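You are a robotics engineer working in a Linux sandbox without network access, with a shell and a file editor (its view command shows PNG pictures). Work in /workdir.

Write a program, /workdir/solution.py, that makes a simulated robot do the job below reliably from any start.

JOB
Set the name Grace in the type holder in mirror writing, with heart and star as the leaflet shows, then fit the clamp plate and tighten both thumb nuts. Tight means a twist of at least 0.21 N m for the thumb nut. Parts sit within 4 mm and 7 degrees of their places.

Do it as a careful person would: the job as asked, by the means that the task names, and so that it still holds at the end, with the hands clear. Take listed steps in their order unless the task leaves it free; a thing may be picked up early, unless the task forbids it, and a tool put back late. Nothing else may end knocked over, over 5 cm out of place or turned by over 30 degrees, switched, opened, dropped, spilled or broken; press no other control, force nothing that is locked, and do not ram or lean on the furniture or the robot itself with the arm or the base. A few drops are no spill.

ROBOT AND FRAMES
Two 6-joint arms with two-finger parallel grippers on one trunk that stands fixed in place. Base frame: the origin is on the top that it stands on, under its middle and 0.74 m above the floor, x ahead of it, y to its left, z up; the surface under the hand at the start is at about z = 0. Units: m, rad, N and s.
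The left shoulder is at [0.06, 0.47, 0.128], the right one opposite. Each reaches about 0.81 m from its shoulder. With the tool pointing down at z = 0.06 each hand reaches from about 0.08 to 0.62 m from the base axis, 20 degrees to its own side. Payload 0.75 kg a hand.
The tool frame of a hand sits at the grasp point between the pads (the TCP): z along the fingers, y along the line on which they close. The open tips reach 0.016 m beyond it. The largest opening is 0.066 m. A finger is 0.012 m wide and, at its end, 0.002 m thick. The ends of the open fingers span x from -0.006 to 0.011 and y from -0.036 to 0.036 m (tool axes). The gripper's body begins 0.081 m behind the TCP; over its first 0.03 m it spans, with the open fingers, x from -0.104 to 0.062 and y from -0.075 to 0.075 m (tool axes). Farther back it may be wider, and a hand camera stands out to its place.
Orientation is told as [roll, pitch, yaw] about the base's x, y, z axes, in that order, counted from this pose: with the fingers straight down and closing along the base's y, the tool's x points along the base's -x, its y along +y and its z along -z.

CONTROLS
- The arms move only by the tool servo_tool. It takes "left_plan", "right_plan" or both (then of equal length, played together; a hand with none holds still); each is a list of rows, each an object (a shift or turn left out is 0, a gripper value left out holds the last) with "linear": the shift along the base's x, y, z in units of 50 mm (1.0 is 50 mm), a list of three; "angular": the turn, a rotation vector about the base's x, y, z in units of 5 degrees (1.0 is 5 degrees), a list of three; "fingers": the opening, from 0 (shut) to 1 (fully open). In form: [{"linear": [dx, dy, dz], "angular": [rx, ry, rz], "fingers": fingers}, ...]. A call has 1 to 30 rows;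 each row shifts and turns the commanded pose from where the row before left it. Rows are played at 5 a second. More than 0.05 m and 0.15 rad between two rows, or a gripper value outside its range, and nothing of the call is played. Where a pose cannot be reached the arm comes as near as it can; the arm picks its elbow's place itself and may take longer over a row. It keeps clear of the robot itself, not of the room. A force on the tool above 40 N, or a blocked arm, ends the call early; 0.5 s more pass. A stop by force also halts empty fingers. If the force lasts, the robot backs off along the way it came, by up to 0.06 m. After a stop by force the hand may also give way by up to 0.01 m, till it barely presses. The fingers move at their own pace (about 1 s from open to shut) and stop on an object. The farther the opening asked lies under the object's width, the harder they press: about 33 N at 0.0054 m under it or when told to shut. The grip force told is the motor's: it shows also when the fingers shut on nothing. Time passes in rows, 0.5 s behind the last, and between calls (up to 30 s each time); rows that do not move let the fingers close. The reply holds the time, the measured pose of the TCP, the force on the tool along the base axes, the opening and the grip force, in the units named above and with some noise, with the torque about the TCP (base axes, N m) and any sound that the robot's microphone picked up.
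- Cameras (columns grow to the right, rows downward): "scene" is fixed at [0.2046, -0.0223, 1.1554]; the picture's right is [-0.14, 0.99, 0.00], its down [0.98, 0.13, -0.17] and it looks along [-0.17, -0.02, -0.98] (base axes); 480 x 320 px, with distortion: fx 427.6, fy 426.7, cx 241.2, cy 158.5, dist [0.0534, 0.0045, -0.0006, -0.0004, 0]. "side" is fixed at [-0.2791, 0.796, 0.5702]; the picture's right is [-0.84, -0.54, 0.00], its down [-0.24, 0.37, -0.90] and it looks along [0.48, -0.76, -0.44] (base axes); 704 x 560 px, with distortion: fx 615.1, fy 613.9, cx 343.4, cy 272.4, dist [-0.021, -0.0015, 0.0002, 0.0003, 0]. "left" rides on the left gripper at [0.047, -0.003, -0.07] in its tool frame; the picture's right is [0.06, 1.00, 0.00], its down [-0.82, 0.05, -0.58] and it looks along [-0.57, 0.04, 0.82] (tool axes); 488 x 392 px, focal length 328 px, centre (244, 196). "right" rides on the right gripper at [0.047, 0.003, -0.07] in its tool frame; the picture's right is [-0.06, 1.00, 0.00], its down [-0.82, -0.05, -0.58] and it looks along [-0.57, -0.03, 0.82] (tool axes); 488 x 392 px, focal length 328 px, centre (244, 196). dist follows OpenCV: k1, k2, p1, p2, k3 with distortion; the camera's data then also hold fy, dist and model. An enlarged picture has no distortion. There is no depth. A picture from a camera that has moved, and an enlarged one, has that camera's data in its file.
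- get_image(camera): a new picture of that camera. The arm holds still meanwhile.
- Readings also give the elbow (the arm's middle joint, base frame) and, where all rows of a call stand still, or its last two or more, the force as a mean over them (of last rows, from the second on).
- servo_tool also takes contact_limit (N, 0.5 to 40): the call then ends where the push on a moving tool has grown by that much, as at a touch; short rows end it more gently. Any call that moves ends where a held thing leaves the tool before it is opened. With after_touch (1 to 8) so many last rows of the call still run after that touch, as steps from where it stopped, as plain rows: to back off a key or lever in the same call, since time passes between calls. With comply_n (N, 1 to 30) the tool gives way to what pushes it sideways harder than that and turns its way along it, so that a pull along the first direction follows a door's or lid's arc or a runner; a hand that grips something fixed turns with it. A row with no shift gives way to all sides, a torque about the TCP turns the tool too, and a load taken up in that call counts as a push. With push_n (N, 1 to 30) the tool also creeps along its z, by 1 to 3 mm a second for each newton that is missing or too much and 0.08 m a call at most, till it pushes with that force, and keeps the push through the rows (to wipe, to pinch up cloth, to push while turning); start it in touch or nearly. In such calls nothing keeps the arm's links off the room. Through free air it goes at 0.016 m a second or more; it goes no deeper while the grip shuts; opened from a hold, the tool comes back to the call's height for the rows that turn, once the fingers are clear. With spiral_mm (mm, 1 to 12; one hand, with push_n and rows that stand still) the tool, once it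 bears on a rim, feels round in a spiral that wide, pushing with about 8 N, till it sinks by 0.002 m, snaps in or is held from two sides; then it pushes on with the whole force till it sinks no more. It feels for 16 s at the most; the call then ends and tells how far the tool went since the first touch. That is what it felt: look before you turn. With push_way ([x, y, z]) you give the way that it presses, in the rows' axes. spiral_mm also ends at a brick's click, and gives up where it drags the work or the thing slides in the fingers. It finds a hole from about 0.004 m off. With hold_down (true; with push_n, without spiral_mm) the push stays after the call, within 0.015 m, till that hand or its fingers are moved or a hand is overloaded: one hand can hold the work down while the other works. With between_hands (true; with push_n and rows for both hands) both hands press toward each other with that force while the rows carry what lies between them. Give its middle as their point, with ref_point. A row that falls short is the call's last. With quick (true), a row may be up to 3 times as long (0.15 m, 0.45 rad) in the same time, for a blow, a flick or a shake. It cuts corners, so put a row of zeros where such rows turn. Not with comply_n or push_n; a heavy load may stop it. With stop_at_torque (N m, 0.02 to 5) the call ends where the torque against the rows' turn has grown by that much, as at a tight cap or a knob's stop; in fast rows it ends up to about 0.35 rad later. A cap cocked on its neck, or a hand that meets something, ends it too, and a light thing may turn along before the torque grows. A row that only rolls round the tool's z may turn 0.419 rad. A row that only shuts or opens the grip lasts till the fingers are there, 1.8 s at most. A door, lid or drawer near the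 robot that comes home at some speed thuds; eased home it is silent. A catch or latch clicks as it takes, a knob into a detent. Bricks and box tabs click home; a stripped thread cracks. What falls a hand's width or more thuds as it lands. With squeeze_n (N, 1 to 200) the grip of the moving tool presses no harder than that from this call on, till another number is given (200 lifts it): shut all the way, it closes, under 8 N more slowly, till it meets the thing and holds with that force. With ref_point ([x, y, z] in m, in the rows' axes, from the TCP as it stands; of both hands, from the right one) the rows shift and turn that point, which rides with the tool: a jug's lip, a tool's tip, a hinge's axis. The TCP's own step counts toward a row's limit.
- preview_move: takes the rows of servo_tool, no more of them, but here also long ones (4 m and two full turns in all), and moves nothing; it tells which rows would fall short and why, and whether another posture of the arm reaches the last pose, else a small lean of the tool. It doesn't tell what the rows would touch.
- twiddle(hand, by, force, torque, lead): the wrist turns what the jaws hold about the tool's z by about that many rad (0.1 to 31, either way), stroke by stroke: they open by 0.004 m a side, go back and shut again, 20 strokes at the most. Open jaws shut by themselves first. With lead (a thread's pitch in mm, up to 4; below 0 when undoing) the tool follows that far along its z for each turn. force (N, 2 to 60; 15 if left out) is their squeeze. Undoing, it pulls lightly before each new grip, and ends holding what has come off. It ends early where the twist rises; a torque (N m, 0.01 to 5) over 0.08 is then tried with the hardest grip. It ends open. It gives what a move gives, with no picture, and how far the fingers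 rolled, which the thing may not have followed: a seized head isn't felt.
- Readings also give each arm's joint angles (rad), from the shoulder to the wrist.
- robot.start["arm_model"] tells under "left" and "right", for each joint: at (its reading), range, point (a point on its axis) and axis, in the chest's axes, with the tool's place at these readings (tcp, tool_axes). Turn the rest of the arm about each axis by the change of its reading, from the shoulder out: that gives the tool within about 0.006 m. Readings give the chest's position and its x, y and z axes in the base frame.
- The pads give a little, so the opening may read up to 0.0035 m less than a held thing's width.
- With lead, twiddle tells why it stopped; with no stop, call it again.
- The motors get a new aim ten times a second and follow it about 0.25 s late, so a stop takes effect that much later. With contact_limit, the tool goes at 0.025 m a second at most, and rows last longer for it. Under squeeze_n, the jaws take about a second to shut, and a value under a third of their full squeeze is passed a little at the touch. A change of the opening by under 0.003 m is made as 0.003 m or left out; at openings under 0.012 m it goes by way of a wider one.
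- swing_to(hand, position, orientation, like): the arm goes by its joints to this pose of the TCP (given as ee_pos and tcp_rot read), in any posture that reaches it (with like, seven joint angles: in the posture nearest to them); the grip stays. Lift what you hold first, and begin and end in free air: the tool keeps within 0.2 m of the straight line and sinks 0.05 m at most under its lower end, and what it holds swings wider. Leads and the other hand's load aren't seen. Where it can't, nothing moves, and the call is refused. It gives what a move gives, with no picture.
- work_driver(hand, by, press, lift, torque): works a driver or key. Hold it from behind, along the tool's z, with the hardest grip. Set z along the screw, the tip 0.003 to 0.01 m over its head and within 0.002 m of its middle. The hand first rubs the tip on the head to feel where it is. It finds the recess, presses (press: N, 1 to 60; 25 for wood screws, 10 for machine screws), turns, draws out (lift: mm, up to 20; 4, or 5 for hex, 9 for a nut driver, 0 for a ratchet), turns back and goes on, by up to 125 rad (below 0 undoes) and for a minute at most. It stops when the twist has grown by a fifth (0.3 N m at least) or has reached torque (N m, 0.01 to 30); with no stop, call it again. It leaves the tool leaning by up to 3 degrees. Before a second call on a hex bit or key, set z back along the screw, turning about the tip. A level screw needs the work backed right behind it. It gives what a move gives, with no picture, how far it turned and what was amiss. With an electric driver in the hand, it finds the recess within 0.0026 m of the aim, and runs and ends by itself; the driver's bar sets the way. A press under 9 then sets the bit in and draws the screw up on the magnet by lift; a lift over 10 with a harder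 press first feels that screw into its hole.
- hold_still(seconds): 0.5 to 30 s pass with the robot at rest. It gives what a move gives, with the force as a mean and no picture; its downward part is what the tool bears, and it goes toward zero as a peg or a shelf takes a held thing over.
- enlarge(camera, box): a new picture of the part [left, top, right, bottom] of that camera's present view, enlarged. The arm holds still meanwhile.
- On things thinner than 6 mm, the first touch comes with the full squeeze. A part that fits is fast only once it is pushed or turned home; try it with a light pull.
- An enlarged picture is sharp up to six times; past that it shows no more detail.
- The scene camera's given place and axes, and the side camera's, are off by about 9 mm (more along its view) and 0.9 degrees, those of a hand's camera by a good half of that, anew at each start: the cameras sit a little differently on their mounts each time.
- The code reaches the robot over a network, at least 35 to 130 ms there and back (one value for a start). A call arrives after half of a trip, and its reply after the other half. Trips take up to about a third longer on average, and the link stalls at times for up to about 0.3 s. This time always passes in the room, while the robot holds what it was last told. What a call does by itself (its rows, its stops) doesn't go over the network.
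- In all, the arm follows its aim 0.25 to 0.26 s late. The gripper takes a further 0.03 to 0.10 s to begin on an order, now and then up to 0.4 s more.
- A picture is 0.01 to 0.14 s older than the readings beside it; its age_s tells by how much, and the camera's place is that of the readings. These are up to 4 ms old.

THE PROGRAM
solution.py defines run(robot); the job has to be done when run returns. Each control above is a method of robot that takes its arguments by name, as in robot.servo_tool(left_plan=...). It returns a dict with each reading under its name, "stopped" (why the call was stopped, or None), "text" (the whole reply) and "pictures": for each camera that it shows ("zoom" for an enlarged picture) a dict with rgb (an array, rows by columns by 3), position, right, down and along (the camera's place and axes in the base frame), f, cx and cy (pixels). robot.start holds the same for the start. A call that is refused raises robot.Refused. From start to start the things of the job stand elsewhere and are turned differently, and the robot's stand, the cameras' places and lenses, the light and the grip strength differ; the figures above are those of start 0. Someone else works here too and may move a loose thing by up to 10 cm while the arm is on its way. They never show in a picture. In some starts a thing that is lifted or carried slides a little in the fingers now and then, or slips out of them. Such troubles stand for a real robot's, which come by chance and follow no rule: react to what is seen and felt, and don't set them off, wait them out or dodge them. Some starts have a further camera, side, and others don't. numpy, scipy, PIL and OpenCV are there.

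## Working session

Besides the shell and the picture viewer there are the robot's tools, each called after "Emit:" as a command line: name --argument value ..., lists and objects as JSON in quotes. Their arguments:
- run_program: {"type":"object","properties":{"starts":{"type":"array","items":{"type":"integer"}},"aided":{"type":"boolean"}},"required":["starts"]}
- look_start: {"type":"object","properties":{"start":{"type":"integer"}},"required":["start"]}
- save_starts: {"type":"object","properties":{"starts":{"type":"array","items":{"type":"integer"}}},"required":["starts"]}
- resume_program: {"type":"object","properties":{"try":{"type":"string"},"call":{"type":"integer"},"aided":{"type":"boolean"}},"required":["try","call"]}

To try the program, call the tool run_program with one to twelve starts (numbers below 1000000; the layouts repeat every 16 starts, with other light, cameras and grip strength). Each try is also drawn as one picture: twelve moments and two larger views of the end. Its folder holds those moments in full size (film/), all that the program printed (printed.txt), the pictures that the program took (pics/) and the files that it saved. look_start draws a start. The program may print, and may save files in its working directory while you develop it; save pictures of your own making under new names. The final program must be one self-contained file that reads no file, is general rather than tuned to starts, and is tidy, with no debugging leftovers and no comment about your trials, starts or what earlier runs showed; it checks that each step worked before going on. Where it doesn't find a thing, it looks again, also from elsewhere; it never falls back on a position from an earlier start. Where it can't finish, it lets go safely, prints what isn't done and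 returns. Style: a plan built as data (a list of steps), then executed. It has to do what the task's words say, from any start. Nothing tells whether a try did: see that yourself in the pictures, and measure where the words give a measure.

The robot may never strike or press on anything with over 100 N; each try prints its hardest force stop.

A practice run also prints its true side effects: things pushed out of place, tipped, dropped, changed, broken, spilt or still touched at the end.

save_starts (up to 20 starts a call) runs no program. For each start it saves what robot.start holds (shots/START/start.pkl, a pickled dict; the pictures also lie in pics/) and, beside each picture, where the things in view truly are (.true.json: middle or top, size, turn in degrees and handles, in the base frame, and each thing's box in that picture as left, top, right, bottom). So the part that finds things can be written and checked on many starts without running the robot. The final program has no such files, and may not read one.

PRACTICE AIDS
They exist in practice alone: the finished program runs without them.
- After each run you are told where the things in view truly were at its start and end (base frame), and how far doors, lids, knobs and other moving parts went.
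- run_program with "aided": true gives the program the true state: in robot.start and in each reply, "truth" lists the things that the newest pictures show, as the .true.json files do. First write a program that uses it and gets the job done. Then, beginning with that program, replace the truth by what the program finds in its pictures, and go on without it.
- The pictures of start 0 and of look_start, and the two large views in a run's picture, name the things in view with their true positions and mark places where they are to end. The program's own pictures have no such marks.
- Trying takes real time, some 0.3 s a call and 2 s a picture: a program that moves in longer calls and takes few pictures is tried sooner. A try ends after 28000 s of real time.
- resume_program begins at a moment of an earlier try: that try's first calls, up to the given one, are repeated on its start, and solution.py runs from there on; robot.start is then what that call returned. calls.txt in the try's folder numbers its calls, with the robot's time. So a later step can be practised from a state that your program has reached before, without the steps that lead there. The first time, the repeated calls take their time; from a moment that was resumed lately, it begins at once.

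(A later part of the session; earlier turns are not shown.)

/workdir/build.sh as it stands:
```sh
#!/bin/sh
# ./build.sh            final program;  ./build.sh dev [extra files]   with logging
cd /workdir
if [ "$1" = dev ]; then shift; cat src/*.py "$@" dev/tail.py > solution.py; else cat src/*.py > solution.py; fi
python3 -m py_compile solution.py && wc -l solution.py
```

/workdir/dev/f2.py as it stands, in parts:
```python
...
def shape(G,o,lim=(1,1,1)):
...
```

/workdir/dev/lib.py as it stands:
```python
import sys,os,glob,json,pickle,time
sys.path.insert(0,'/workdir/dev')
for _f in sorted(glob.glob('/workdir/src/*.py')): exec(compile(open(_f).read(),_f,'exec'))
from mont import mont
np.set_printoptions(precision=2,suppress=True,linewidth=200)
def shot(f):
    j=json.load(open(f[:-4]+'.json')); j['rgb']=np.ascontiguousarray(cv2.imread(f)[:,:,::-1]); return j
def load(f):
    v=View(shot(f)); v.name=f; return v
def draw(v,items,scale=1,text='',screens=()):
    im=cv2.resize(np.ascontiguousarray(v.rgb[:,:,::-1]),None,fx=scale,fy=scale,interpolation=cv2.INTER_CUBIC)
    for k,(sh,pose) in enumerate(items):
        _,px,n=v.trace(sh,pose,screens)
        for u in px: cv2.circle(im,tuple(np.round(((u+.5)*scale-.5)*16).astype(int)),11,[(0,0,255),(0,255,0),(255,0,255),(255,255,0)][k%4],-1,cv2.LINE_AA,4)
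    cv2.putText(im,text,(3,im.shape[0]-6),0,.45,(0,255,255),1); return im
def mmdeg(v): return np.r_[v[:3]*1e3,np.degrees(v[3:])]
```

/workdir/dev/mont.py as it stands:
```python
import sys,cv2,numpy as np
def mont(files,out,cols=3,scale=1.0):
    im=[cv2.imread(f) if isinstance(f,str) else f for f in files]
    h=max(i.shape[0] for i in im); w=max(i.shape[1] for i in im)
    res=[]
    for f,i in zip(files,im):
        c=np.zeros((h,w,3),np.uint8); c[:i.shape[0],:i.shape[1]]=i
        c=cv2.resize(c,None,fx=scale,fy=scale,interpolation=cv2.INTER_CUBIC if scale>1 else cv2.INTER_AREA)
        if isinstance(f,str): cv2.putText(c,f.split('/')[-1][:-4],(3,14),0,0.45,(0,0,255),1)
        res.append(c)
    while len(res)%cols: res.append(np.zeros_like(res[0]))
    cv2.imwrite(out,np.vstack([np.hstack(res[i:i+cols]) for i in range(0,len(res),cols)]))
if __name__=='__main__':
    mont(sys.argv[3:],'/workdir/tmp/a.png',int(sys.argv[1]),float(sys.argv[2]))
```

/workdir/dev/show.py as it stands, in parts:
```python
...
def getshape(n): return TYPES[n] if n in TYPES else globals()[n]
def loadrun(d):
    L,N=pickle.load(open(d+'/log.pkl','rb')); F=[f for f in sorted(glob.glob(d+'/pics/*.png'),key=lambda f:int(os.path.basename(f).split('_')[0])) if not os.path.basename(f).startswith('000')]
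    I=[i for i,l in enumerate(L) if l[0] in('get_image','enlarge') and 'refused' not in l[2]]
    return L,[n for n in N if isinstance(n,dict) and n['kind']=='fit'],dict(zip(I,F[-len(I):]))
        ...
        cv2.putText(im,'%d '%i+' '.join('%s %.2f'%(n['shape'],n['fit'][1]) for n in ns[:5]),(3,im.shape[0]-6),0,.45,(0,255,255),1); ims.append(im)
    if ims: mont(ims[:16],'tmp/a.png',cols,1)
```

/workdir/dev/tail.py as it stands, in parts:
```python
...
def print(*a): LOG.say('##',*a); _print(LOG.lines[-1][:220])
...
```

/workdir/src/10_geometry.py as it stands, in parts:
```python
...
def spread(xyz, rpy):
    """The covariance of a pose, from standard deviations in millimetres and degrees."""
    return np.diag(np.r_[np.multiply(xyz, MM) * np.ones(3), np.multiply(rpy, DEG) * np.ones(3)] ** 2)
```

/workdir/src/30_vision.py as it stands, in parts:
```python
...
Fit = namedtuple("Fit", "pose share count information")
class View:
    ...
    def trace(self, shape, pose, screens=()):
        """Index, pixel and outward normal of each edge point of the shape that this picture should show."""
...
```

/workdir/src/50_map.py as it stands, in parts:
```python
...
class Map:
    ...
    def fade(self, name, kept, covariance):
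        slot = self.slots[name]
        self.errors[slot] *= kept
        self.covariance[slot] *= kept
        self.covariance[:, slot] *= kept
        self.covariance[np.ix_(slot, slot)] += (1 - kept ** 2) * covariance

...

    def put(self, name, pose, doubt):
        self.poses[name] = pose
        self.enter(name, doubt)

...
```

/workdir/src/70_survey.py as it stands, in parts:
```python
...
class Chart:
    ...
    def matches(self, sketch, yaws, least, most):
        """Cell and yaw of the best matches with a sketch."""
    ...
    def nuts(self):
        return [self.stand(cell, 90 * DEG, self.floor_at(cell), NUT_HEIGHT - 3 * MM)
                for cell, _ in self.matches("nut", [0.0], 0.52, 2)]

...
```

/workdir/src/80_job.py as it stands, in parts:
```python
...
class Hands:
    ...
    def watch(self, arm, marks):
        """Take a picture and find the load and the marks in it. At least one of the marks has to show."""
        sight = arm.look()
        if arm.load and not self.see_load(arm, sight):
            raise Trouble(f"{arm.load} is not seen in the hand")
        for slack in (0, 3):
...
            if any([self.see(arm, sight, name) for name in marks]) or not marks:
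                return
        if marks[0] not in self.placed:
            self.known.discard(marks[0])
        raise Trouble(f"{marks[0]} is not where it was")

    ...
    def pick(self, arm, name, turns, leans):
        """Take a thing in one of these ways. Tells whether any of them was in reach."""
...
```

```bash
cd /workdir && python3 - <<'E'
def sub(p,a,b):
    s=open(p).read(); assert a in s,(p,a); open(p,'w').write(s.replace(a,b))
sub('src/70_survey.py','self.matches("nut", [0.0], 0.45, 2)','self.matches("nut", [0.0], 0.52, 2)')
sub('src/50_map.py','''    def put(self, name, pose, doubt):''','''    def loosen(self, name, covariance):
        self.covariance[np.ix_(self.slots[name], self.slots[name])] += covariance

    def put(self, name, pose, doubt):''')
sub('src/80_job.py','self.world.fade((arm.side, "local"), 0.999, 500 * spread(slack, slack / 6))','self.world.loosen((arm.side, "local"), spread(slack, slack / 6))')
E
cat > dev/sub.py <<'E'
def sub(p,a,b):
    p='/workdir/'+p; s=open(p).read(); assert s.count(a)==1,(p,s.count(a),a); open(p,'w').write(s.replace(a,b))
E
./build.sh dev
```

```text
1364 solution.py
```

Emit:
run_program --starts '[2]'

```text
start 2: the program ran to its end; ended at 1361 s after 749 calls; force stops 0; side effects: none; picture: runs/024_start2/film.png
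truly, at the start (base frame, m): star type middle [0.174, 0.104, 0.017], turned -66.0 degrees; letter e type middle [0.176, 0.226, 0.017], turned -69.0 degrees; letter c type middle [0.269, 0.147, 0.017], turned -66.0 degrees; letter a type middle [0.224, 0.247, 0.017], turned -69.0 degrees; letter r type middle [0.129, 0.205, 0.017], turned -69.0 degrees; letter g type middle [0.199, 0.176, 0.017], turned -63.0 degrees; heart type middle [0.151, 0.155, 0.017], turned -63.0 degrees; clamp plate middle [0.436, -0.331, 0.011], turned -69.0 degrees; thumb nut middle [0.225, -0.171, 0.008], turned 163.0 degrees; thumb nut middle [0.39, -0.143, 0.008], turned 34.0 degrees; type holder middle [0.3, -0.163, 0.024], turned -90.0 degrees; letter b type middle [0.246, 0.197, 0.017], turned -63.0 degrees; letter k type middle [0.221, 0.126, 0.017], turned -66.0 degrees; type case middle [0.199, 0.176, 0.004], turned -66.0 degrees; plate rest middle [0.409, -0.288, 0.007], turned -78.0 degrees; leaflet middle [0.628, -0.167, 0.133], turned -86.0 degrees
truly, at the end (base frame, m): star type middle [0.303, -0.047, 0.033], turned -90.0 degrees; letter e type middle [0.303, -0.065, 0.033], turned -90.0 degrees; letter c type middle [0.303, -0.081, 0.033], turned -90.0 degrees; letter a type middle [0.303, -0.098, 0.033], turned -90.0 degrees; letter r type middle [0.303, -0.116, 0.033], turned -90.0 degrees; letter g type middle [0.304, -0.134, 0.033], turned -90.0 degrees; heart type middle [0.304, -0.153, 0.033], turned -90.0 degrees; clamp plate middle [0.303, -0.101, 0.032], turned -90.0 degrees; thumb nut middle [0.305, -0.198, 0.045], turned 159.0 degrees; thumb nut middle [0.304, -0.003, 0.043], turned 9.0 degrees; type holder middle [0.302, -0.163, 0.028], turned -90.0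 degrees; plate rest middle [0.407, -0.289, 0.007], turned -80.0 degrees; letter b type middle [0.246, 0.197, 0.017], turned -63.0 degrees; type case middle [0.199, 0.176, 0.004], turned -66.0 degrees; letter k type middle [0.221, 0.126, 0.017], turned -66.0 degrees; leaflet middle [0.628, -0.167, 0.133], turned -86.0 degrees
538 t822 ## screw on the far nut: the right arm was stopped: stopped in row 4 (right hand): the held thing left the tool; the commanded pose is now the measured one
580 t997 ## screw on the near nut: near nut is not where it was
743 t1354 ## tighten the near nut: near nut is not on its stud
Traceback (most recent call last):
  File "solution.py", line 1361, in run
    try: _run(LOG)
         ~~~~^^^^^
  File "solution.py", line 1296, in run
    while steps and attempt(job, *steps[0]):
                    ~~~~~~~^^^^^^^^^^^^^^^^
  File "solution.py", line 1349, in attempt
    r=_attempt(job,words,action,name); LOG.save(); return r
  File "solution.py", line 1287, in attempt
    action(job, name)
    ~~~~~~^^^^^^^^^^^
  File "solution.py", line 1250, in tighten
    if self.straddle(name) > 1.5 * MM:
       ~~~~~~~~~~~~~^^^^^^
  File "solution.py", line 1333, in g
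    r=f(self,*a,**k); LOG.say(' ',name,*show(self,r,*a)); return r
  File "solution.py", line 1230, in straddle
    self.placed.remove(name)
    ~~~~~~~~~~~~~~~~~~^^^^^^
ValueError: list.remove(x): x not in list

calls 750 time 1360.8 cpu 35.4
```

```bash
cd /workdir && grep -n "STEP\|##\|check\|pick\|take_in\|!" runs/024_start2/trace.txt | cut -c1-220 | cut -d: -f2-
```

```text
0 t0 STEP find the hand cameras' places
4 t12 STEP set the type star
20 t12   take_in ['A', 'B', 'C', 'E', 'G', 'K', 'R', 'far nut', 'heart', 'holder', 'near nut', 'plate', 'spot', 'star'] room 0.065 he0.96 st0.96 K0.92 A0.89 R0.87 C0.86 G0.85 B0.84 E0.82 he0.62 he0.57
21 t24   pick right star False [  0.   0.   0.   0. 180.   0.] 0.066
36 t44   pick left star True [ -1.    0.  -28.5   0.2  -0.1  -0.1] 0.0204
58 t70   pick right star True [ -1.2  -0.  -29.5  -0.1  -0.2 179.8] 0.0204
76 t86   check star [-0.4  0.8  0.9  0.6  0.4 -0.4] st0.70
76 t86 STEP set the type E
76 t86   pick right E False [  0.   0.   0.   0. 180.   0.] 0.0322
93 t104   pick left E True [  0.4   0.  -28.1  -0.    0.1   0. ] 0.0202
113 t128   pick right E True [  -2.    -0.   -29.     0.1    0.4 -179.9] 0.0202
133 t146   check E [ 0.2  0.7  0.4  1.2 -0.2 -0.4] E0.68
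133 t146 STEP set the type C
133 t146   pick right C False [  0.   0.   0.   0. 180.   0.] 0.0322
146 t162   pick left C True [ -1.2  -0.1 -28.7  -0.1   0.3   0.1] 0.0202
166 t186   pick right C True [  -0.    -0.1  -28.7   -0.1    0.1 -179.9] 0.0202
186 t204   check C [ 1.3  0.7  0.8  0.9 -1.8 -0.4] C0.75
186 t204 STEP set the type A
186 t204   pick right A False [  0.   0.   0.   0. 180.   0.] 0.0322
197 t217   pick left A True [ -0.7  -0.  -28.1  -0.   -0.4   0.2] 0.0202
215 t241   pick right A True [  -0.9   -0.   -29.    -0.     0.2 -179.9] 0.0202
239 t261   check A [ 1.6  0.7  0.9  0.9 -2.  -0.3] A0.78
239 t261 STEP set the type R
239 t261   pick right R False [  0.   0.   0.   0. 180.   0.] 0.0322
254 t277   pick left R True [ -0.9   0.  -28.8   0.1   0.2  -0.1] 0.0202
274 t302   pick right R True [  -1.1   -0.   -27.8    0.3    0.2 -180. ] 0.0202
298 t323   check R [ 0.6  0.7  0.1  1.3  0.6 -0.4] R0.70
298 t323 STEP set the type G
298 t323   pick right G False [  0.   0.   0.   0. 180.   0.] 0.0322
317 t342   pick left G True [  0.5  -0.  -27.7  -0.   -0.1   0.1] 0.0202
339 t368   pick right G True [ -0.7   0.  -28.6  -0.2  -0.3 179.8] 0.0202
359 t385   check G [ 1.5  0.4  0.3  0.9 -1.3 -0.7] G0.78
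359 t385 STEP set the type heart
359 t385   pick right heart False [  0.   0.   0.   0. 180.   0.] 0.0322
376 t403   pick left heart True [ -0.4  -0.  -27.7  -0.1   0.   -0.1] 0.0204
396 t427   pick right heart True [  -1.6   -0.   -29.1   -0.2    0.2 -179.8] 0.0204
418 t447   check heart [ 1.5  0.7  0.8  1.1 -0.8 -0.6] he0.79
418 t447 STEP fit the clamp plate
438 t468   pick right plate True [ -2.9  -0.  -19.8   0.6  -0.1   0. ] 0.0436
460 t488   check plate [ 0.3  0.1  1.8 -0.2 -0.3 -0. ] PL0.92
460 t488 STEP screw on the far nut
470 t498   pick right far nut True [ -1.1   0.  -19.7   0.    0.6   0.6] 0.027
487 t533   ! twiddle None ['fingers rolled: 6.283']
505 t615   ! twiddle None ['fingers rolled: 6.283']
525 t710   ! twiddle the twist at the wrist rose to the torque asked for ['fingers rolled: 3.787']
536 t818   ! twiddle the grip shut on nothing ['fingers rolled: 8.168']
538 t822   ! servo_tool stopped in row 4 (right hand): the held thing left the tool; the commanded pose is now the measured one []
538 t822 ## screw on the far nut: the right arm was stopped: stopped in row 4 (right hand): the held thing left the tool; the commanded pose is now the measured one
559 t903   ! twiddle the twist at the wrist rose to the torque asked for ['fingers rolled: 4.119']
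574 t985   ! twiddle the grip shut on nothing ['fingers rolled: 5.463']
574 t985 STEP screw on the near nut
580 t997 ## screw on the near nut: near nut is not where it was
601 t1014   take_in ['A', 'B', 'C', 'E', 'G', 'K', 'R', 'far nut', 'heart', 'holder', 'near nut', 'plate', 'spot', 'star'] room 0.064 K0.91 B0.83 he0.60 E0.56 st0.56 he0.52 he0.52 he0.51 he0.50 he0.50 he0.50
615 t1042   pick right near nut True [ -1.9   0.1 -21.1   0.4   0.2 -20.1] 0.027
630 t1078   ! twiddle None ['fingers rolled: 6.283']
646 t1176   ! twiddle the twist at the wrist rose to the torque asked for ['fingers rolled: 6.842']
664 t1251   ! twiddle the twist at the wrist rose to the torque asked for ['fingers rolled: 11.31']
664 t1251 STEP tighten the far nut
695 t1313   ! twiddle the grip shut on nothing ['fingers rolled: 3.142']
739 t1349 STEP tighten the near nut
743 t1354 ## tighten the near nut: near nut is not on its stud
```

View /workdir/runs/024_start2/film.png

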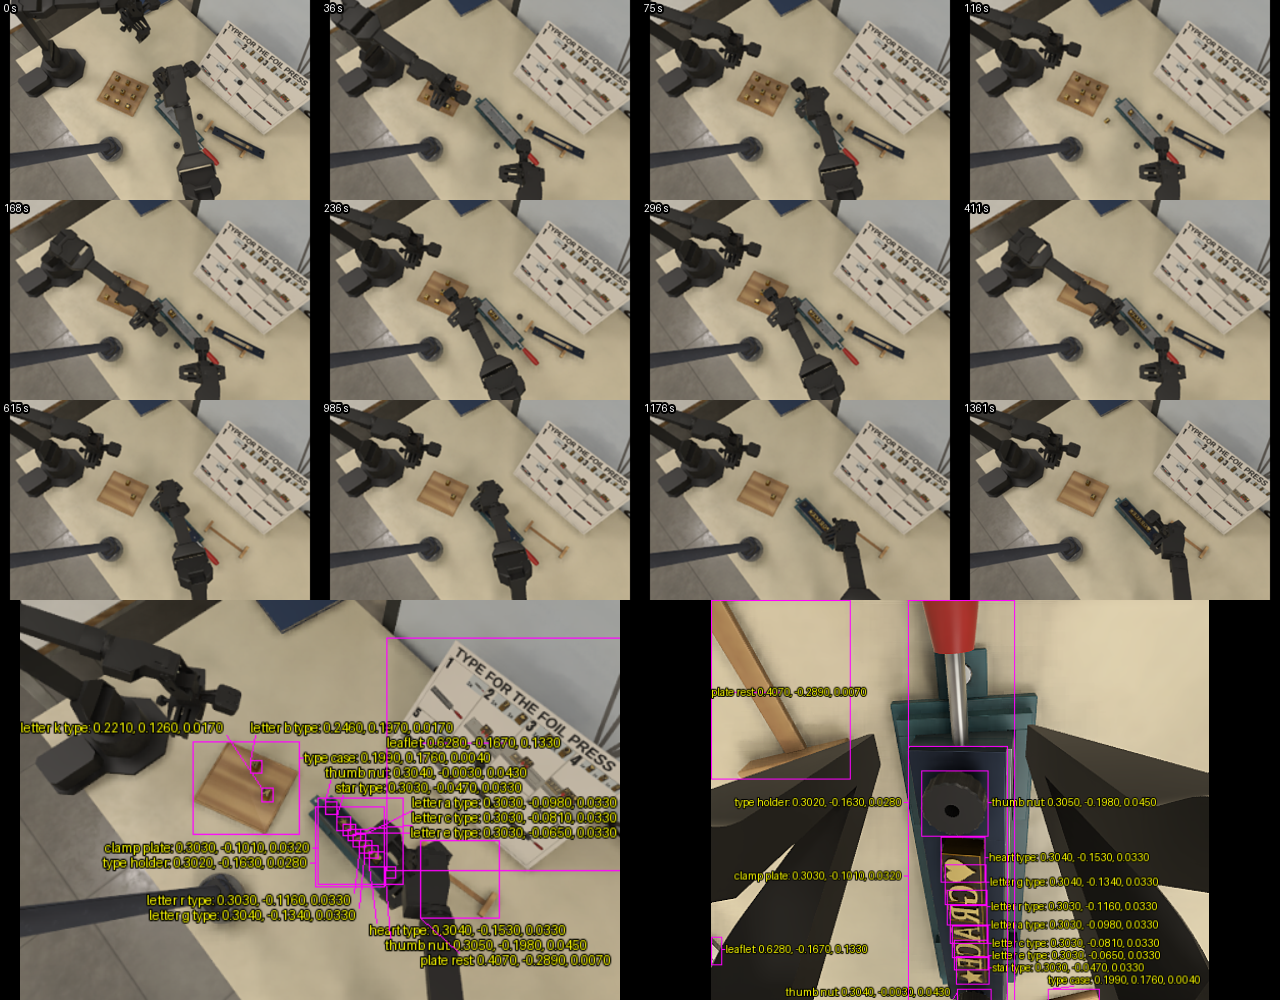

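```bash
cd /workdir && awk '$1>=418' runs/024_start2/trace.txt | cut -c1-200
```

```text
418 t447   check heart [ 1.5  0.7  0.8  1.1 -0.8 -0.6] he0.79
418 t447 STEP fit the clamp plate
427 t460   go r plate [ 2.   2.  27.8] miss [ 0.2  1.5 -7.8 -0.2 -0.   0.2] F [-4.9 -2.  -0.7] PL0.91
429 t461   go r plate [ 2.   2.  27.8] miss [ 0.  -1.  -1.5 -0.1  0.1 -0.1] F [0.1 0.  0.2] PL0.88
431 t463   go r plate [ 2.   2.  18.3] miss [ 0.1 -2.1  1.6 -0.7  0.1 -0.2] F [2.7 0.6 2.5] PL0.88
433 t464   go r plate [ 2.   2.  18.3] miss [ 0.9 -1.5  1.5 -0.5  0.3  0. ] F [ 1.7  0.1 -1. ] PL0.89
435 t466   go r plate [ 2.   2.  18.3] miss [ 1.  -1.3  1.4 -0.5  0.2 -0. ] F [2.7 0.2 3.2] PL0.88
438 t468   pick right plate True [ -2.9  -0.  -19.8   0.6  -0.1   0. ] 0.0436
442 t475   go r holder [ 0.  0. 22.] miss [-2.9  0.7  1.5  0.6  0.2 -0.2] F [-1.  -0.2 -2.2] PL0.84 st0.85 E0.85 C0.78 A0.81 R0.79
444 t476   go r holder [ 0.  0. 22.] miss [-2.5  0.4  1.3  0.4  0.2 -0.1] F [-0.3  1.7 -2.8] PL0.85 st0.83 E0.84 C0.77 A0.79 R0.80
446 t478   go r holder [ 0.  0. 18.] miss [-0.8  0.5  0.8  0.4 -0.3 -0.1] F [ 0.2  0.4 -3.1] PL0.88 st0.72 E0.84 C0.77 A0.79 R0.82
448 t479   go r holder [ 0.  0. 18.] miss [-0.9  0.2  0.3  0.2 -0.5 -0. ] F [2.  3.8 3.4] PL0.89 st0.73 E0.82 C0.80 A0.81 R0.86
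450 t480   go r holder [ 0.  0. 18.] miss [-0.6  0.4  0.3  0.2 -0.6  0. ] F [ 0.4 -0.3 -2.2] PL0.85 st0.75 E0.87 C0.79 A0.80 R0.88
452 t482   go r holder [ 0.   0.  12.5] miss [ 0.3 -0.6 -1.2  0.  -0.2 -0.1] F [ 2.1  2.9 -2.3] PL0.88 st0.58 E0.76 C0.74 A0.75 R0.83
454 t484   go r holder [0.  1.5 7. ] miss [ 0.5 -0.9 -2.1  0.1 -0.2 -0.1] F [ 0.7  1.7 -1.8] PL0.88 st0.80 E0.91 C0.88 A0.84 R0.96
456 t485   go r holder [0. 1. 1.] miss [ 0.4 -0.8  0.9 -0.7 -0.5 -0.1] F [-1.6 -0.6 -1.3] PL0.87 st0.82 E0.92 C0.88 A0.87 R0.95
460 t488   check plate [ 0.3  0.1  1.8 -0.2 -0.3 -0. ] PL0.92
460 t488 STEP screw on the far nut
465 t494   go r far nut [ 0.5 -0.  37.8] miss [ 1.6 -0.4 -1.3 -0.1 -0.2 -1.5] F [ 1.5  1.5 -0.6] NU0.91
467 t496   go r far nut [ 0.5 -0.  19.8] miss [ 0.5  0.8  0.1 -0.  -0.2 -0.3] F [ 0.1  0.5 -0.8] NU0.91
470 t498   pick right far nut True [ -1.1   0.  -19.7   0.    0.6   0.6] 0.027
474 t504   go r holder [-97.5   0.   24. ] miss [-0.3 -1.2 -1.1  0.1  0.2  0.3] F [-1.5 -3.4 -2. ] NU0.83 PL0.85 st1.00 E0.00
476 t506   go r holder [-97.5   0.   18. ] miss [-1.6  0.2 -0.5  0.2  0.3 -0.1] F [-0.2 -1.8 -0.5] NU0.76 NU0.77 PL0.83 st1.00 E0.00
478 t507   go r holder [-97.5   0.   18. ] miss [-0.8 -0.3  0.3  0.1  0.1  0.1] F [-2.2 -4.5 -1.4] NU0.77 NU0.77 PL0.88 st0.97 E0.00
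480 t508   go r holder [-97.5   0.   18. ] miss [-1.7  0.8  2.8  0.3  0.2 -0.2] F [0.6 0.5 0.8] NU0.79 NU0.79 PL0.80 st1.00 E0.00
482 t510   go r holder [-97.5   0.   18. ] miss [-2.9  1.2  2.7  0.4  0.4 -0.2] F [1.6 3.4 1. ] NU0.80 NU0.80 PL0.76 st0.00 E0.00
484 t511   go r holder [-97.5   0.   18. ] miss [-1.1  0.3  1.1  0.1  0.2 -0.2] F [-0.7  0.4 -0.6] NU0.77 NU0.78 PL0.77 st1.00 E0.00
486 t513   go r holder [-97.5   0.   12.5] miss [-1.4  0.2 -2.  -0.1  1.1  0. ] F [1.  2.3 4.7] NU0.71 NU0.77 PL0.81 st0.97 E0.00
487 t533   ! twiddle None ['fingers rolled: 6.283']
494 t546   go r far nut [ 0.5  0.  37.8] miss [-1.5  1.1  1.1 -1.4  0.4  0.6] F [-0.5  0.3  0.4] NU0.63 PL0.82
496 t548   go r far nut [ 0.5  0.  20.8] miss [ 1.7  0.4 -1.2  0.2  0.1 -0. ] F [ 0.1  1.6 -0.3] NU0.62 PL0.80
498 t549   go r far nut [ 0.5  0.  20.8] miss [ 1.5 -1.  -1.1 -0.1  0.1  0. ] F [3.4 5.1 0.7] NU0.62 PL0.85
500 t550   go r far nut [ 0.5  0.  20.8] miss [ 0.5  0.1 -2.8  0.2  0.1  0. ] F [3.  5.9 0.7] NU0.68 PL0.81
502 t552   go r far nut [ 0.5  0.  20.8] miss [-1.4 -0.3 -1.8 -0.2  0.7 -0.4] F [-2.4 -3.7 -1.3] NU0.67 PL0.92
504 t553   go r far nut [ 0.5  0.  20.8] miss [ 0.9  0.6 -1.   0.1 -0.   0. ] F [ 0.8  1.4 -0.5] NU0.62 PL0.85
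504 t553   straddle far nut 5.93
505 t615   ! twiddle None ['fingers rolled: 6.283']
512 t627   go r far nut [ 0.5  0.  37.8] miss [-1.1  3.6 -2.2 -0.1  0.4 -0.4] F [-0.5 -1.3  0.1] NU0.78 PL0.92
514 t629   go r far nut [ 0.5  0.  37.8] miss [ 0.8 -0.3  0.8  0.   0.2  0.3] F [-0.4 -2.5 -0.8] NU0.72 PL0.91
516 t630   go r far nut [ 0.5  0.  20.8] miss [ 1.1 -0.7  0.6 -0.3 -0.4 -0.2] F [1.1 1.2 0.2] NU0.78 PL0.92
518 t632   go r far nut [ 0.5  0.  20.8] miss [-0.3  0.2  1.2  0.  -0.  -0.3] F [-0.4 -1.7 -0.4] NU0.78 PL0.94
520 t633   go r far nut [ 0.5  0.  20.8] miss [-0.  -0.6 -2.4 -0.   0.2 -0.1] F [1.6 2.6 0.7] NU0.74 PL0.85
522 t634   go r far nut [ 0.5  0.  20.8] miss [-0.2  0.3 -2.2  0.   0.3  0. ] F [-1.1 -2.4 -1.3] NU0.78 PL0.94
524 t636   go r far nut [ 0.5  0.  20.8] miss [ 0.3 -0.2 -1.4 -0.1  0.2  0. ] F [-1.2 -3.  -0.7] NU0.77 PL0.92
524 t636   straddle far nut 5.47
525 t710   ! twiddle the twist at the wrist rose to the torque asked for ['fingers rolled: 3.787']
531 t718   go r far nut [ 0.5  0.  37.8] miss [-3.4  1.5 -1.3 -0.   0.4  0.6] F [ 1.6  1.2 -0.1] NU0.69 PL0.86
533 t719   go r far nut [ 0.5  0.  37.8] miss [-1.5  1.1 -1.   0.   0.5 -0. ] F [-0.7 -1.2 -0.8] NU0.59 PL0.75
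535 t721   go r far nut [ 0.5  0.  20.8] miss [ 0.6  0.   0.4 -0.4 -0.1  0.1] F [ 0.9 -0.9 -0.5] NU0.76 PL0.85
535 t721   straddle far nut 5.03
536 t818   ! twiddle the grip shut on nothing ['fingers rolled: 8.168']
538 t822   ! servo_tool stopped in row 4 (right hand): the held thing left the tool; the commanded pose is now the measured one []
538 t822 ## screw on the far nut: the right arm was stopped: stopped in row 4 (right hand): the held thing left the tool; the commanded pose is now the measured one
546 t834   go r far nut [ 0.5  0.  37.8] miss [-2.3  0.4 -0.5 -0.7  0.9  0.5] F [-1.5 -2.6 -0.4] NU0.69 PL0.61
548 t836   go r far nut [ 0.5  0.  37.8] miss [ 0.9  0.1  0.6 -0.5  0.2  0.1] F [-1.4 -2.4 -0.6] NU0.72 PL0.53
550 t838   go r far nut [ 0.5  0.  20.8] miss [ 0.6  0.8  0.7 -0.2  0.4  0.1] F [0.5 1.4 0.7] NU0.66 PL0.62
552 t839   go r far nut [ 0.5  0.  20.8] miss [ 1.4  0.3 -0.7  0.   0.2  0. ] F [-0.6  0.3 -0.6] NU0.61 PL0.63
554 t840   go r far nut [ 0.5  0.  20.8] miss [ 1.1  0.1 -2.7  0.1  0.3  0. ] F [3.2 5.3 0.1] NU0.64 PL0.59
556 t842   go r far nut [ 0.5  0.  20.8] miss [ 0.6 -0.3 -1.7 -0.   0.3  0. ] F [2.  5.  0.6] NU0.64 PL0.64
558 t843   go r far nut [ 0.5  0.  20.8] miss [ 0.2 -0.  -0.2 -0.1  0.1 -0.3] F [ 0.5  1.8 -0.7] NU0.65 PL0.61
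558 t843   straddle far nut 8.92
559 t903   ! twiddle the twist at the wrist rose to the torque asked for ['fingers rolled: 4.119']
565 t912   go r far nut [ 0.5  0.  37.8] miss [-3.7  2.5 -0.3 -1.1  0.5 -0.2] F [-0.9 -2.7 -0.3] NU0.63 PL0.72
567 t913   go r far nut [ 0.5  0.  37.8] miss [ 1.   1.1  0.1 -0.7 -0.1 -0.5] F [-0.1 -1.3 -0.6] NU0.70 PL0.62
569 t915   go r far nut [ 0.5  0.  20.8] miss [ 2.6 -0.1  0.5 -0.3 -0.2 -0.1] F [1.1 0.8 0.5] NU0.56 PL0.59
571 t916   go r far nut [ 0.5  0.  20.8] miss [ 1.5  0.1 -0.9 -0.4 -0.2 -0.2] F [1.2 2.7 0.5] NU0.55 PL0.59
573 t918   go r far nut [ 0.5  0.  20.8] miss [-0.6  0.5 -0.1 -0.2  0.4 -0.2] F [-2.5 -5.  -1. ] NU0.51 PL0.64
573 t918   straddle far nut 3.87
574 t985   ! twiddle the grip shut on nothing ['fingers rolled: 5.463']
574 t985 STEP screw on the near nut
580 t997 ## screw on the near nut: near nut is not where it was
601 t1014   take_in ['A', 'B', 'C', 'E', 'G', 'K', 'R', 'far nut', 'heart', 'holder', 'near nut', 'plate', 'spot', 'star'] room 0.064 K0.91 B0.83 he0.60 E0.56 st0.56 he0.52 he0.52 he0.51 he0.50 he0.50
608 t1036   go r near nut [ 0.5  0.2 37.8] miss [ 1.   0.1  1.6 -0.3 -0.3  0.3] F [0.3 0.6 0.8] NU0.94
610 t1038   go r near nut [ 0.5  0.2 19.8] miss [ 1.8 -0.   1.  -0.4 -0.1 -0.1] F [-0.6 -0.2 -0.7] NU0.91
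612 t1039   go r near nut [ 0.5  0.2 19.8] miss [ 1.   0.3  1.1 -0.3  0.  -0.1] F [-0.3 -0.8 -0.6] NU0.91
615 t1042   pick right near nut True [ -1.9   0.1 -21.1   0.4   0.2 -20.1] 0.027
619 t1049   go r holder [97.5  0.  24. ] miss [-1.4 -2.5 -7.6 -0.5  0.   0. ] F [-1.5 -0.9 -1.8] NU0.53 NU0.70 PL0.66 G0.75 he0.82
621 t1051   go r holder [97.5  0.  24. ] miss [-0.6  1.1  1.   0.2  0.3 -0.1] F [-0.5 -1.1 -0.4] NU0.64 NU0.64 PL0.66 G0.79 he0.79
623 t1052   go r holder [97.5  0.  18. ] miss [-1.6  1.6  0.9  0.   0.  -0.1] F [1.3 1.3 0.1] NU0.62 NU0.62 PL0.71 G0.76 he0.87
625 t1054   go r holder [97.5  0.  18. ] miss [-1.3  1.4  1.8  0.3  0.3 -0.1] F [ 0.5 -1.  -0.4] NU0.60 NU0.61 PL0.71 G0.79 he0.86
627 t1055   go r holder [97.5  0.  18. ] miss [-0.7  0.5 -0.  -0.  -0.1 -0.1] F [ 1.5  1.2 -0.4] NU0.65 NU0.69 PL0.69 G0.80 he0.89
629 t1057   go r holder [97.5  0.  12.5] miss [-0.3 -0.  -0.9 -0.2 -0.3 -0. ] F [2.2 2.7 0.2] NU0.64 NU0.68 PL0.70 G0.75 he0.93
630 t1078   ! twiddle None ['fingers rolled: 6.283']
637 t1090   go r near nut [ 0.5  0.  37.8] miss [-1.   2.  -4.6 -0.3  1.3  0. ] F [ 0.7  0.2 -1. ] NU0.69 PL0.66
639 t1092   go r near nut [ 0.5  0.  37.8] miss [ 1.1 -0.9  0.6 -0.3  0.6  0.2] F [ 0.5  0.  -1.2] NU0.74 PL0.63
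641 t1093   go r near nut [ 0.5  0.  20.8] miss [ 1.4 -1.3  0.9 -0.2  0.3  0.1] F [ 2.1  1.2 -0.3] NU0.65 PL0.58
643 t1095   go r near nut [ 0.5  0.  20.8] miss [ 1.5 -0.4  1.9 -0.3 -0.2 -0.4] F [0.5 1.8 1.2] NU0.66 PL0.63
645 t1096   go r near nut [ 0.5  0.  20.8] miss [-0.1  0.8 -0.1 -0.   0.1  0.1] F [-1.3 -0.7 -0.4] NU0.54 PL0.73
645 t1096   straddle near nut 5.21
646 t1176   ! twiddle the twist at the wrist rose to the torque asked for ['fingers rolled: 6.842']
653 t1189   go r near nut [ 0.5  0.  37.8] miss [-3.1  3.2 -5.6 -0.2  1.4  0.6] F [-1.1 -1.7 -2. ] NU0.69 PL0.62
655 t1191   go r near nut [ 0.5  0.  37.8] miss [ 2.1 -0.2  1.8 -0.5 -0.2 -0. ] F [-1.5 -0.9  0.1] NU0.67 PL0.65
657 t1193   go r near nut [ 0.5  0.  20.8] miss [ 1.4 -0.2  1.2 -0.4  0.2 -0. ] F [-0.4 -0.7 -1.5] NU0.66 PL0.65
659 t1194   go r near nut [ 0.5  0.  20.8] miss [ 1.9 -1.2  1.3 -0.4 -0.1  0.1] F [1.7 2.1 0.6] NU0.66 PL0.62
661 t1196   go r near nut [ 0.5  0.  20.8] miss [ 1.6 -0.4  0.5 -0.3  0.   0.2] F [ 0.4  0.9 -0.8] NU0.58 PL0.67
663 t1197   go r near nut [ 0.5  0.  20.8] miss [ 0.   0.6 -0.1 -0.3  0.3  0.1] F [-0.8 -0.2 -0.6] NU0.57 PL0.64
663 t1197   straddle near nut 3.65
664 t1251   ! twiddle the twist at the wrist rose to the torque asked for ['fingers rolled: 11.31']
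664 t1251 STEP tighten the far nut
670 t1259   go r far nut [ 0.5  0.  37.8] miss [ 2.4  0.4 -0.  -1.  -0.1  0.3] F [0.2 2.6 0.3] NU0.59 PL0.77
672 t1260   go r far nut [ 0.5  0.  37.8] miss [ 1.3  0.1 -0.6 -0.8  0.1  0.2] F [-0.7 -1.9 -0.7] NU0.69 PL0.77
674 t1262   go r far nut [ 0.5  0.  20.8] miss [ 0.9  0.  -1.1 -0.4  0.1 -0.1] F [2.6 5.  0.5] NU0.59 PL0.82
676 t1263   go r far nut [ 0.5  0.  20.8] miss [ 0.5  0.  -2.7 -0.4  0.1 -0.1] F [2.9 4.5 0.9] NU0.55 PL0.80
678 t1264   go r far nut [ 0.5  0.  20.8] miss [-1.2  0.3 -2.3  0.   0.6 -0. ] F [ 0.8  1.6 -0.3] NU0.54 PL0.83
680 t1266   go r far nut [ 0.5  0.  20.8] miss [-0.5  0.  -1.6 -0.2  0.3  0.1] F [-0.7 -3.  -1.5] NU0.55 PL0.84
682 t1267   go r far nut [ 0.5  0.  20.8] miss [ 1.7 -0.1  0.7 -0.2 -0.1 -0.1] F [ 1.4  1.4 -0.1] NU0.52 PL0.82
684 t1268   go r far nut [ 0.5  0.  20.8] miss [ 1.7 -0.1  0.6 -0.2 -0.1 -0.1] F [2.8 2.7 0.3] NU0.53 PL0.82
684 t1268   straddle far nut 3.02
690 t1275   go r far nut [ 0.5  0.  37.8] miss [-3.3  1.6 -1.6 -0.8  0.7 -1.4] F [ 0.1  0.9 -0.2] NU0.78 PL0.92
692 t1276   go r far nut [ 0.5  0.  37.8] miss [-0.4  0.7 -2.  -0.5  0.5  0. ] F [0.9 0.7 0.8] NU0.72 PL0.90
694 t1278   go r far nut [ 0.5  0.  20.8] miss [ 0.4  0.8  0.2 -0.3 -0.1 -0.3] F [1.  1.7 0.2] NU0.70 PL0.77
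694 t1278   straddle far nut 2.4
695 t1313   ! twiddle the grip shut on nothing ['fingers rolled: 3.142']
701 t1320   go r far nut [ 0.5  0.  37.8] miss [-2.4  2.2 -1.6 -0.5  0.2 -0.7] F [-2.  -3.8 -0.8] NU0.57 PL0.83
703 t1321   go r far nut [ 0.5  0.  37.8] miss [ 0.   0.7  0.2 -0.3  0.4 -0.3] F [-3.  -5.7 -0.8] NU0.59 PL0.77
705 t1322   go r far nut [ 0.5  0.  20.8] miss [ 0.9 -0.3  1.8 -0.  -0.1  0.2] F [ 0.9 -0.2  5.7] NU0.49 PL0.74
707 t1324   go r far nut [ 0.5  0.  20.8] miss [ 0.8 -0.3  1.8 -0.1 -0.1 -0.2] F [-0.4  1.   3.6] NU0.46 PL0.72
709 t1325   go r far nut [ 0.5  0.  20.8] miss [ 0.9 -0.2  1.7 -0.4 -0.  -0.1] F [-0.5 -1.2  5.8] NU0.48 PL0.76
711 t1326   go r far nut [ 0.5  0.  20.8] miss [ 1.  -0.2  1.8 -0.2 -0.1 -0. ] F [-1.7 -4.2  0.3] NU0.45 PL0.73
713 t1328   go r far nut [ 0.5  0.  20.8] miss [ 0.9 -0.4  1.7 -0.3 -0.1  0. ] F [-0.2 -0.3  5. ] NU0.48 PL0.73
715 t1329   go r far nut [ 0.5  0.  20.8] miss [ 0.8 -0.3  1.8 -0.3 -0.1  0. ] F [0.9 0.3 5.8] NU0.48 PL0.76
715 t1329   straddle far nut 0.49
717 t1331   roll 5 0.2 -88.4
718 t1332   roll 2 0.17 -90.4
719 t1333   roll 2 0.13 -92.4
720 t1334   roll 2 0.17 -94.3
721 t1334   roll 2 0.17 -96.3
722 t1335   roll 2 0.12 -98.1
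723 t1336   roll 2 0.14 -100.3
724 t1337   roll 2 0.17 -102.1
725 t1338   roll 2 0.16 -104.2
726 t1338   roll 2 0.2 -105.8
727 t1339   roll 2 0.26 -107.8
728 t1340   roll 2 0.21 -110.1
729 t1341   roll 2 0.25 -111.8
730 t1342   roll 2 0.25 -114.3
731 t1342   roll 2 0.28 -116.0
732 t1343   roll 2 0.27 -118.0
733 t1344   roll 2 0.27 -120.0
734 t1345   roll 2 0.28 -122.0
735 t1346   roll 2 0.29 -123.5
736 t1347   roll 2 0.25 -125.5
737 t1347   roll 2 0.33 -127.8
738 t1348   roll 2 0.31 -129.7
739 t1349 STEP tighten the near nut
743 t1354 ## tighten the near nut: near nut is not on its stud
```

```bash
cd /workdir && python3 - <<'E'
import pickle,numpy as np
L,N=pickle.load(open('/workdir/runs/024_start2/log.pkl','rb'))
for i,l in enumerate(L):
    if l[0]=='twiddle':
        p=next(x[2] for x in L[i-1::-1] if 'time' in x[2]); r=l[2]
        print(i,round(l[1]['by'],1),round(r['time']-p['time']),p['right_ee_pos'],np.degrees(p['right_tcp_rot']).round(1),'->',r['right_ee_pos'],np.degrees(r['right_tcp_rot']).round(1),r['right_ft_force'],r['right_gripper_width'],r['right_joint angles'][-1],r['text'].split('\n')[-3:],r['stopped'])
print(L[525][2]['text'])
E
```

```text
487 6.3 20 [0.3029, -0.0013, 0.0521] [-3.2  1.4 92.5] -> [0.3025, -0.002, 0.051] [  3.1  -2.2 -86.9] [-2.3, -5.1, -1.1] 0.0422 2.649 ['chest axes: [[1.0, 0.0, 0.0], [0.0, 1.0, 0.0], [0.0, 0.0, 1.0]]', 'fingers rolled: 6.283', 'strokes: 3'] None
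505 18.8 62 [0.3022, -0.0006, 0.0505] [-2.9  1.4 75.6] -> [0.3056, -0.003, 0.045] [  1.3  -1.6 -84.7] [0.1, -1.6, -0.1] 0.066 2.585 ['chest axes: [[1.0, 0.0, 0.0], [0.0, 1.0, 0.0], [0.0, 0.0, 1.0]]', 'fingers rolled: 6.283', 'strokes: 4'] None
525 18.8 75 [0.3033, -0.0015, 0.0499] [ -2.    3.1 102.9] -> [0.3065, 0.0009, 0.0484] [-3.1 -0.5 63.1] [0.3, -0.3, 0.2] 0.0656 0.021 ['fingers rolled: 3.787', 'strokes: 4', 'stopped: the twist at the wrist rose to the torque asked for'] the twist at the wrist rose to the torque asked for
536 18.8 98 [0.3031, -0.0012, 0.051] [-2.9  2.  88.3] -> [0.3035, -0.0004, 0.038] [  0.2  -2.7 -51. ] [-2.4, 1.5, -0.7] 0.056 2.009 ['fingers rolled: 8.168', 'strokes: 6', 'stopped: the grip shut on nothing'] the grip shut on nothing
559 18.8 60 [0.3011, -0.0028, 0.056] [-2.1 -0.5 78.5] -> [0.307, -0.0018, 0.0486] [-0.3 -2.4 19. ] [0.3, 5.1, 1.3] 0.065 0.775 ['fingers rolled: 4.119', 'strokes: 4', 'stopped: the twist at the wrist rose to the torque asked for'] the twist at the wrist rose to the torque asked for
574 18.8 68 [0.3065, -0.0019, 0.0501] [-0.3  2.5 83.8] -> [0.3076, -0.0023, 0.0253] [ -0.3  -2.  -88.1] [3.1, 5.9, -0.4] 0.0568 2.628 ['fingers rolled: 5.463', 'strokes: 3', 'stopped: the grip shut on nothing'] the grip shut on nothing
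630 6.3 21 [0.3035, -0.1984, 0.0581] [-2.3  2.6 95.2] -> [0.3015, -0.2016, 0.0546] [  2.4  -3.2 -84.4] [-1.8, -2.0, -0.8] 0.0422 2.389 ['chest axes: [[1.0, 0.0, 0.0], [0.0, 1.0, 0.0], [0.0, 0.0, 1.0]]', 'fingers rolled: 6.283', 'strokes: 3'] None
646 18.8 80 [0.3018, -0.1999, 0.0537] [-0.7  0.3 98.6] -> [0.3054, -0.1974, 0.0501] [   0.7    0.8 -104.8] [-0.2, -1.1, -0.1] 0.066 2.672 ['fingers rolled: 6.842', 'strokes: 5', 'stopped: the twist at the wrist rose to the torque asked for'] the twist at the wrist rose to the torque asked for
664 18.8 54 [0.3041, -0.1989, 0.0522] [-0.2  1.2 86.8] -> [0.3041, -0.2012, 0.0473] [-0.6  0.5 40.5] [-0.8, -0.4, -0.2] 0.042 0.134 ['fingers rolled: 11.31', 'strokes: 6', 'stopped: the twist at the wrist rose to the torque asked for'] the twist at the wrist rose to the torque asked for
695 18.8 35 [0.3014, -0.0029, 0.0542] [-0.8  0.8 96.6] -> [0.3003, -0.0054, 0.0475] [ -0.7   0.4 103.8] [-1.1, -1.4, -1.5] 0.038 -0.709 ['fingers rolled: 3.142', 'strokes: 2', 'stopped: the grip shut on nothing'] the grip shut on nothing
time: 710.5
left_ee_pos: [0.1956, 0.3057, 0.1307]
left_tcp_rot: [0.006, -0.031, -0.836]
left_ft_force: [0.0, -0.1, -0.2]
left_mean force: [0.0, -0.1, -0.06]
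left_ft_torque: [-0.01, 0.0, 0.0]
left_gripper_width: 0.0322
left_gripper_force: 0.0
left_joint angles: [0.888, -0.454, 0.0, 2.342, -0.007, 1.223, 0.054]
left_elbow: [0.0111, 0.5301, 0.4241]
right_ee_pos: [0.3065, 0.0009, 0.0484]
right_tcp_rot: [-0.054, -0.009, 1.101]
right_ft_force: [0.3, -0.3, 0.2]
right_mean force: [0.28, 0.25, 0.26]
right_ft_torque: [0.04, 0.01, -0.02]
right_gripper_width: 0.0656
right_gripper_force: 0.1
right_joint angles: [1.11, 0.698, 0.0, 1.114, -0.056, 1.321, 0.021]
right_elbow: [0.1661, -0.2557, 0.3201]
chest position: [-0.0002, 0.0, 0.1282]
chest axes: [[1.0, 0.0, 0.0], [0.0, 1.0, 0.0], [0.0, 0.0, 1.0]]
fingers rolled: 3.787
strokes: 4
stopped: the twist at the wrist rose to the torque asked for
```

```bash
cd /workdir && cat > dev/pick.py <<'E'
# python3 dev/pick.py RUN scale cols call call ... : overlays of chosen calls (nearest picture at or after)
from lib import *
from show import loadrun,getshape
d=glob.glob('runs/'+sys.argv[1]+'*')[0]; L,N,P=loadrun(d); sc=float(sys.argv[2]); ims=[]
for c in map(int,sys.argv[4:]):
    i=min(k for k in P if k>=c); v=load(P[i]); ns=[n for n in N if n['call']==i]
    if ns: v.clear=cv2.imdecode(ns[0]['clear'],0)
    im=cv2.resize(np.ascontiguousarray(v.rgb[:,:,::-1]),None,fx=sc,fy=sc,interpolation=cv2.INTER_CUBIC)
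    if os.environ.get('G'): im=(255*(im/255.)**float(os.environ['G'])).astype(np.uint8)
    for k,n in enumerate(ns*(not os.environ.get('RAW'))):
        f=Fit(*n['fit']); _,px,_=v.trace(getshape(n['shape']),f.pose,[(getshape(s),p) for s,p in n['screens']])
        for u in px: cv2.circle(im,tuple(np.round(((u+.5)*sc-.5)*16).astype(int)),10,[(0,0,255),(0,255,0),(255,0,255),(255,255,0)][k%4],-1,cv2.LINE_AA,4)
    cv2.putText(im,'%d '%i+' '.join('%s %.2f'%(n['shape'][:5],n['fit'][1]) for n in ns[:5]),(3,im.shape[0]-6),0,.45,(0,255,255),1); ims.append(im)
mont(ims,'tmp/a.png',int(sys.argv[3]),1)
E
G=.7 python3 dev/pick.py 024 1 4 472 486 491 504 509 524 529 535 543 558 563 580
```

```text
(no output)
```

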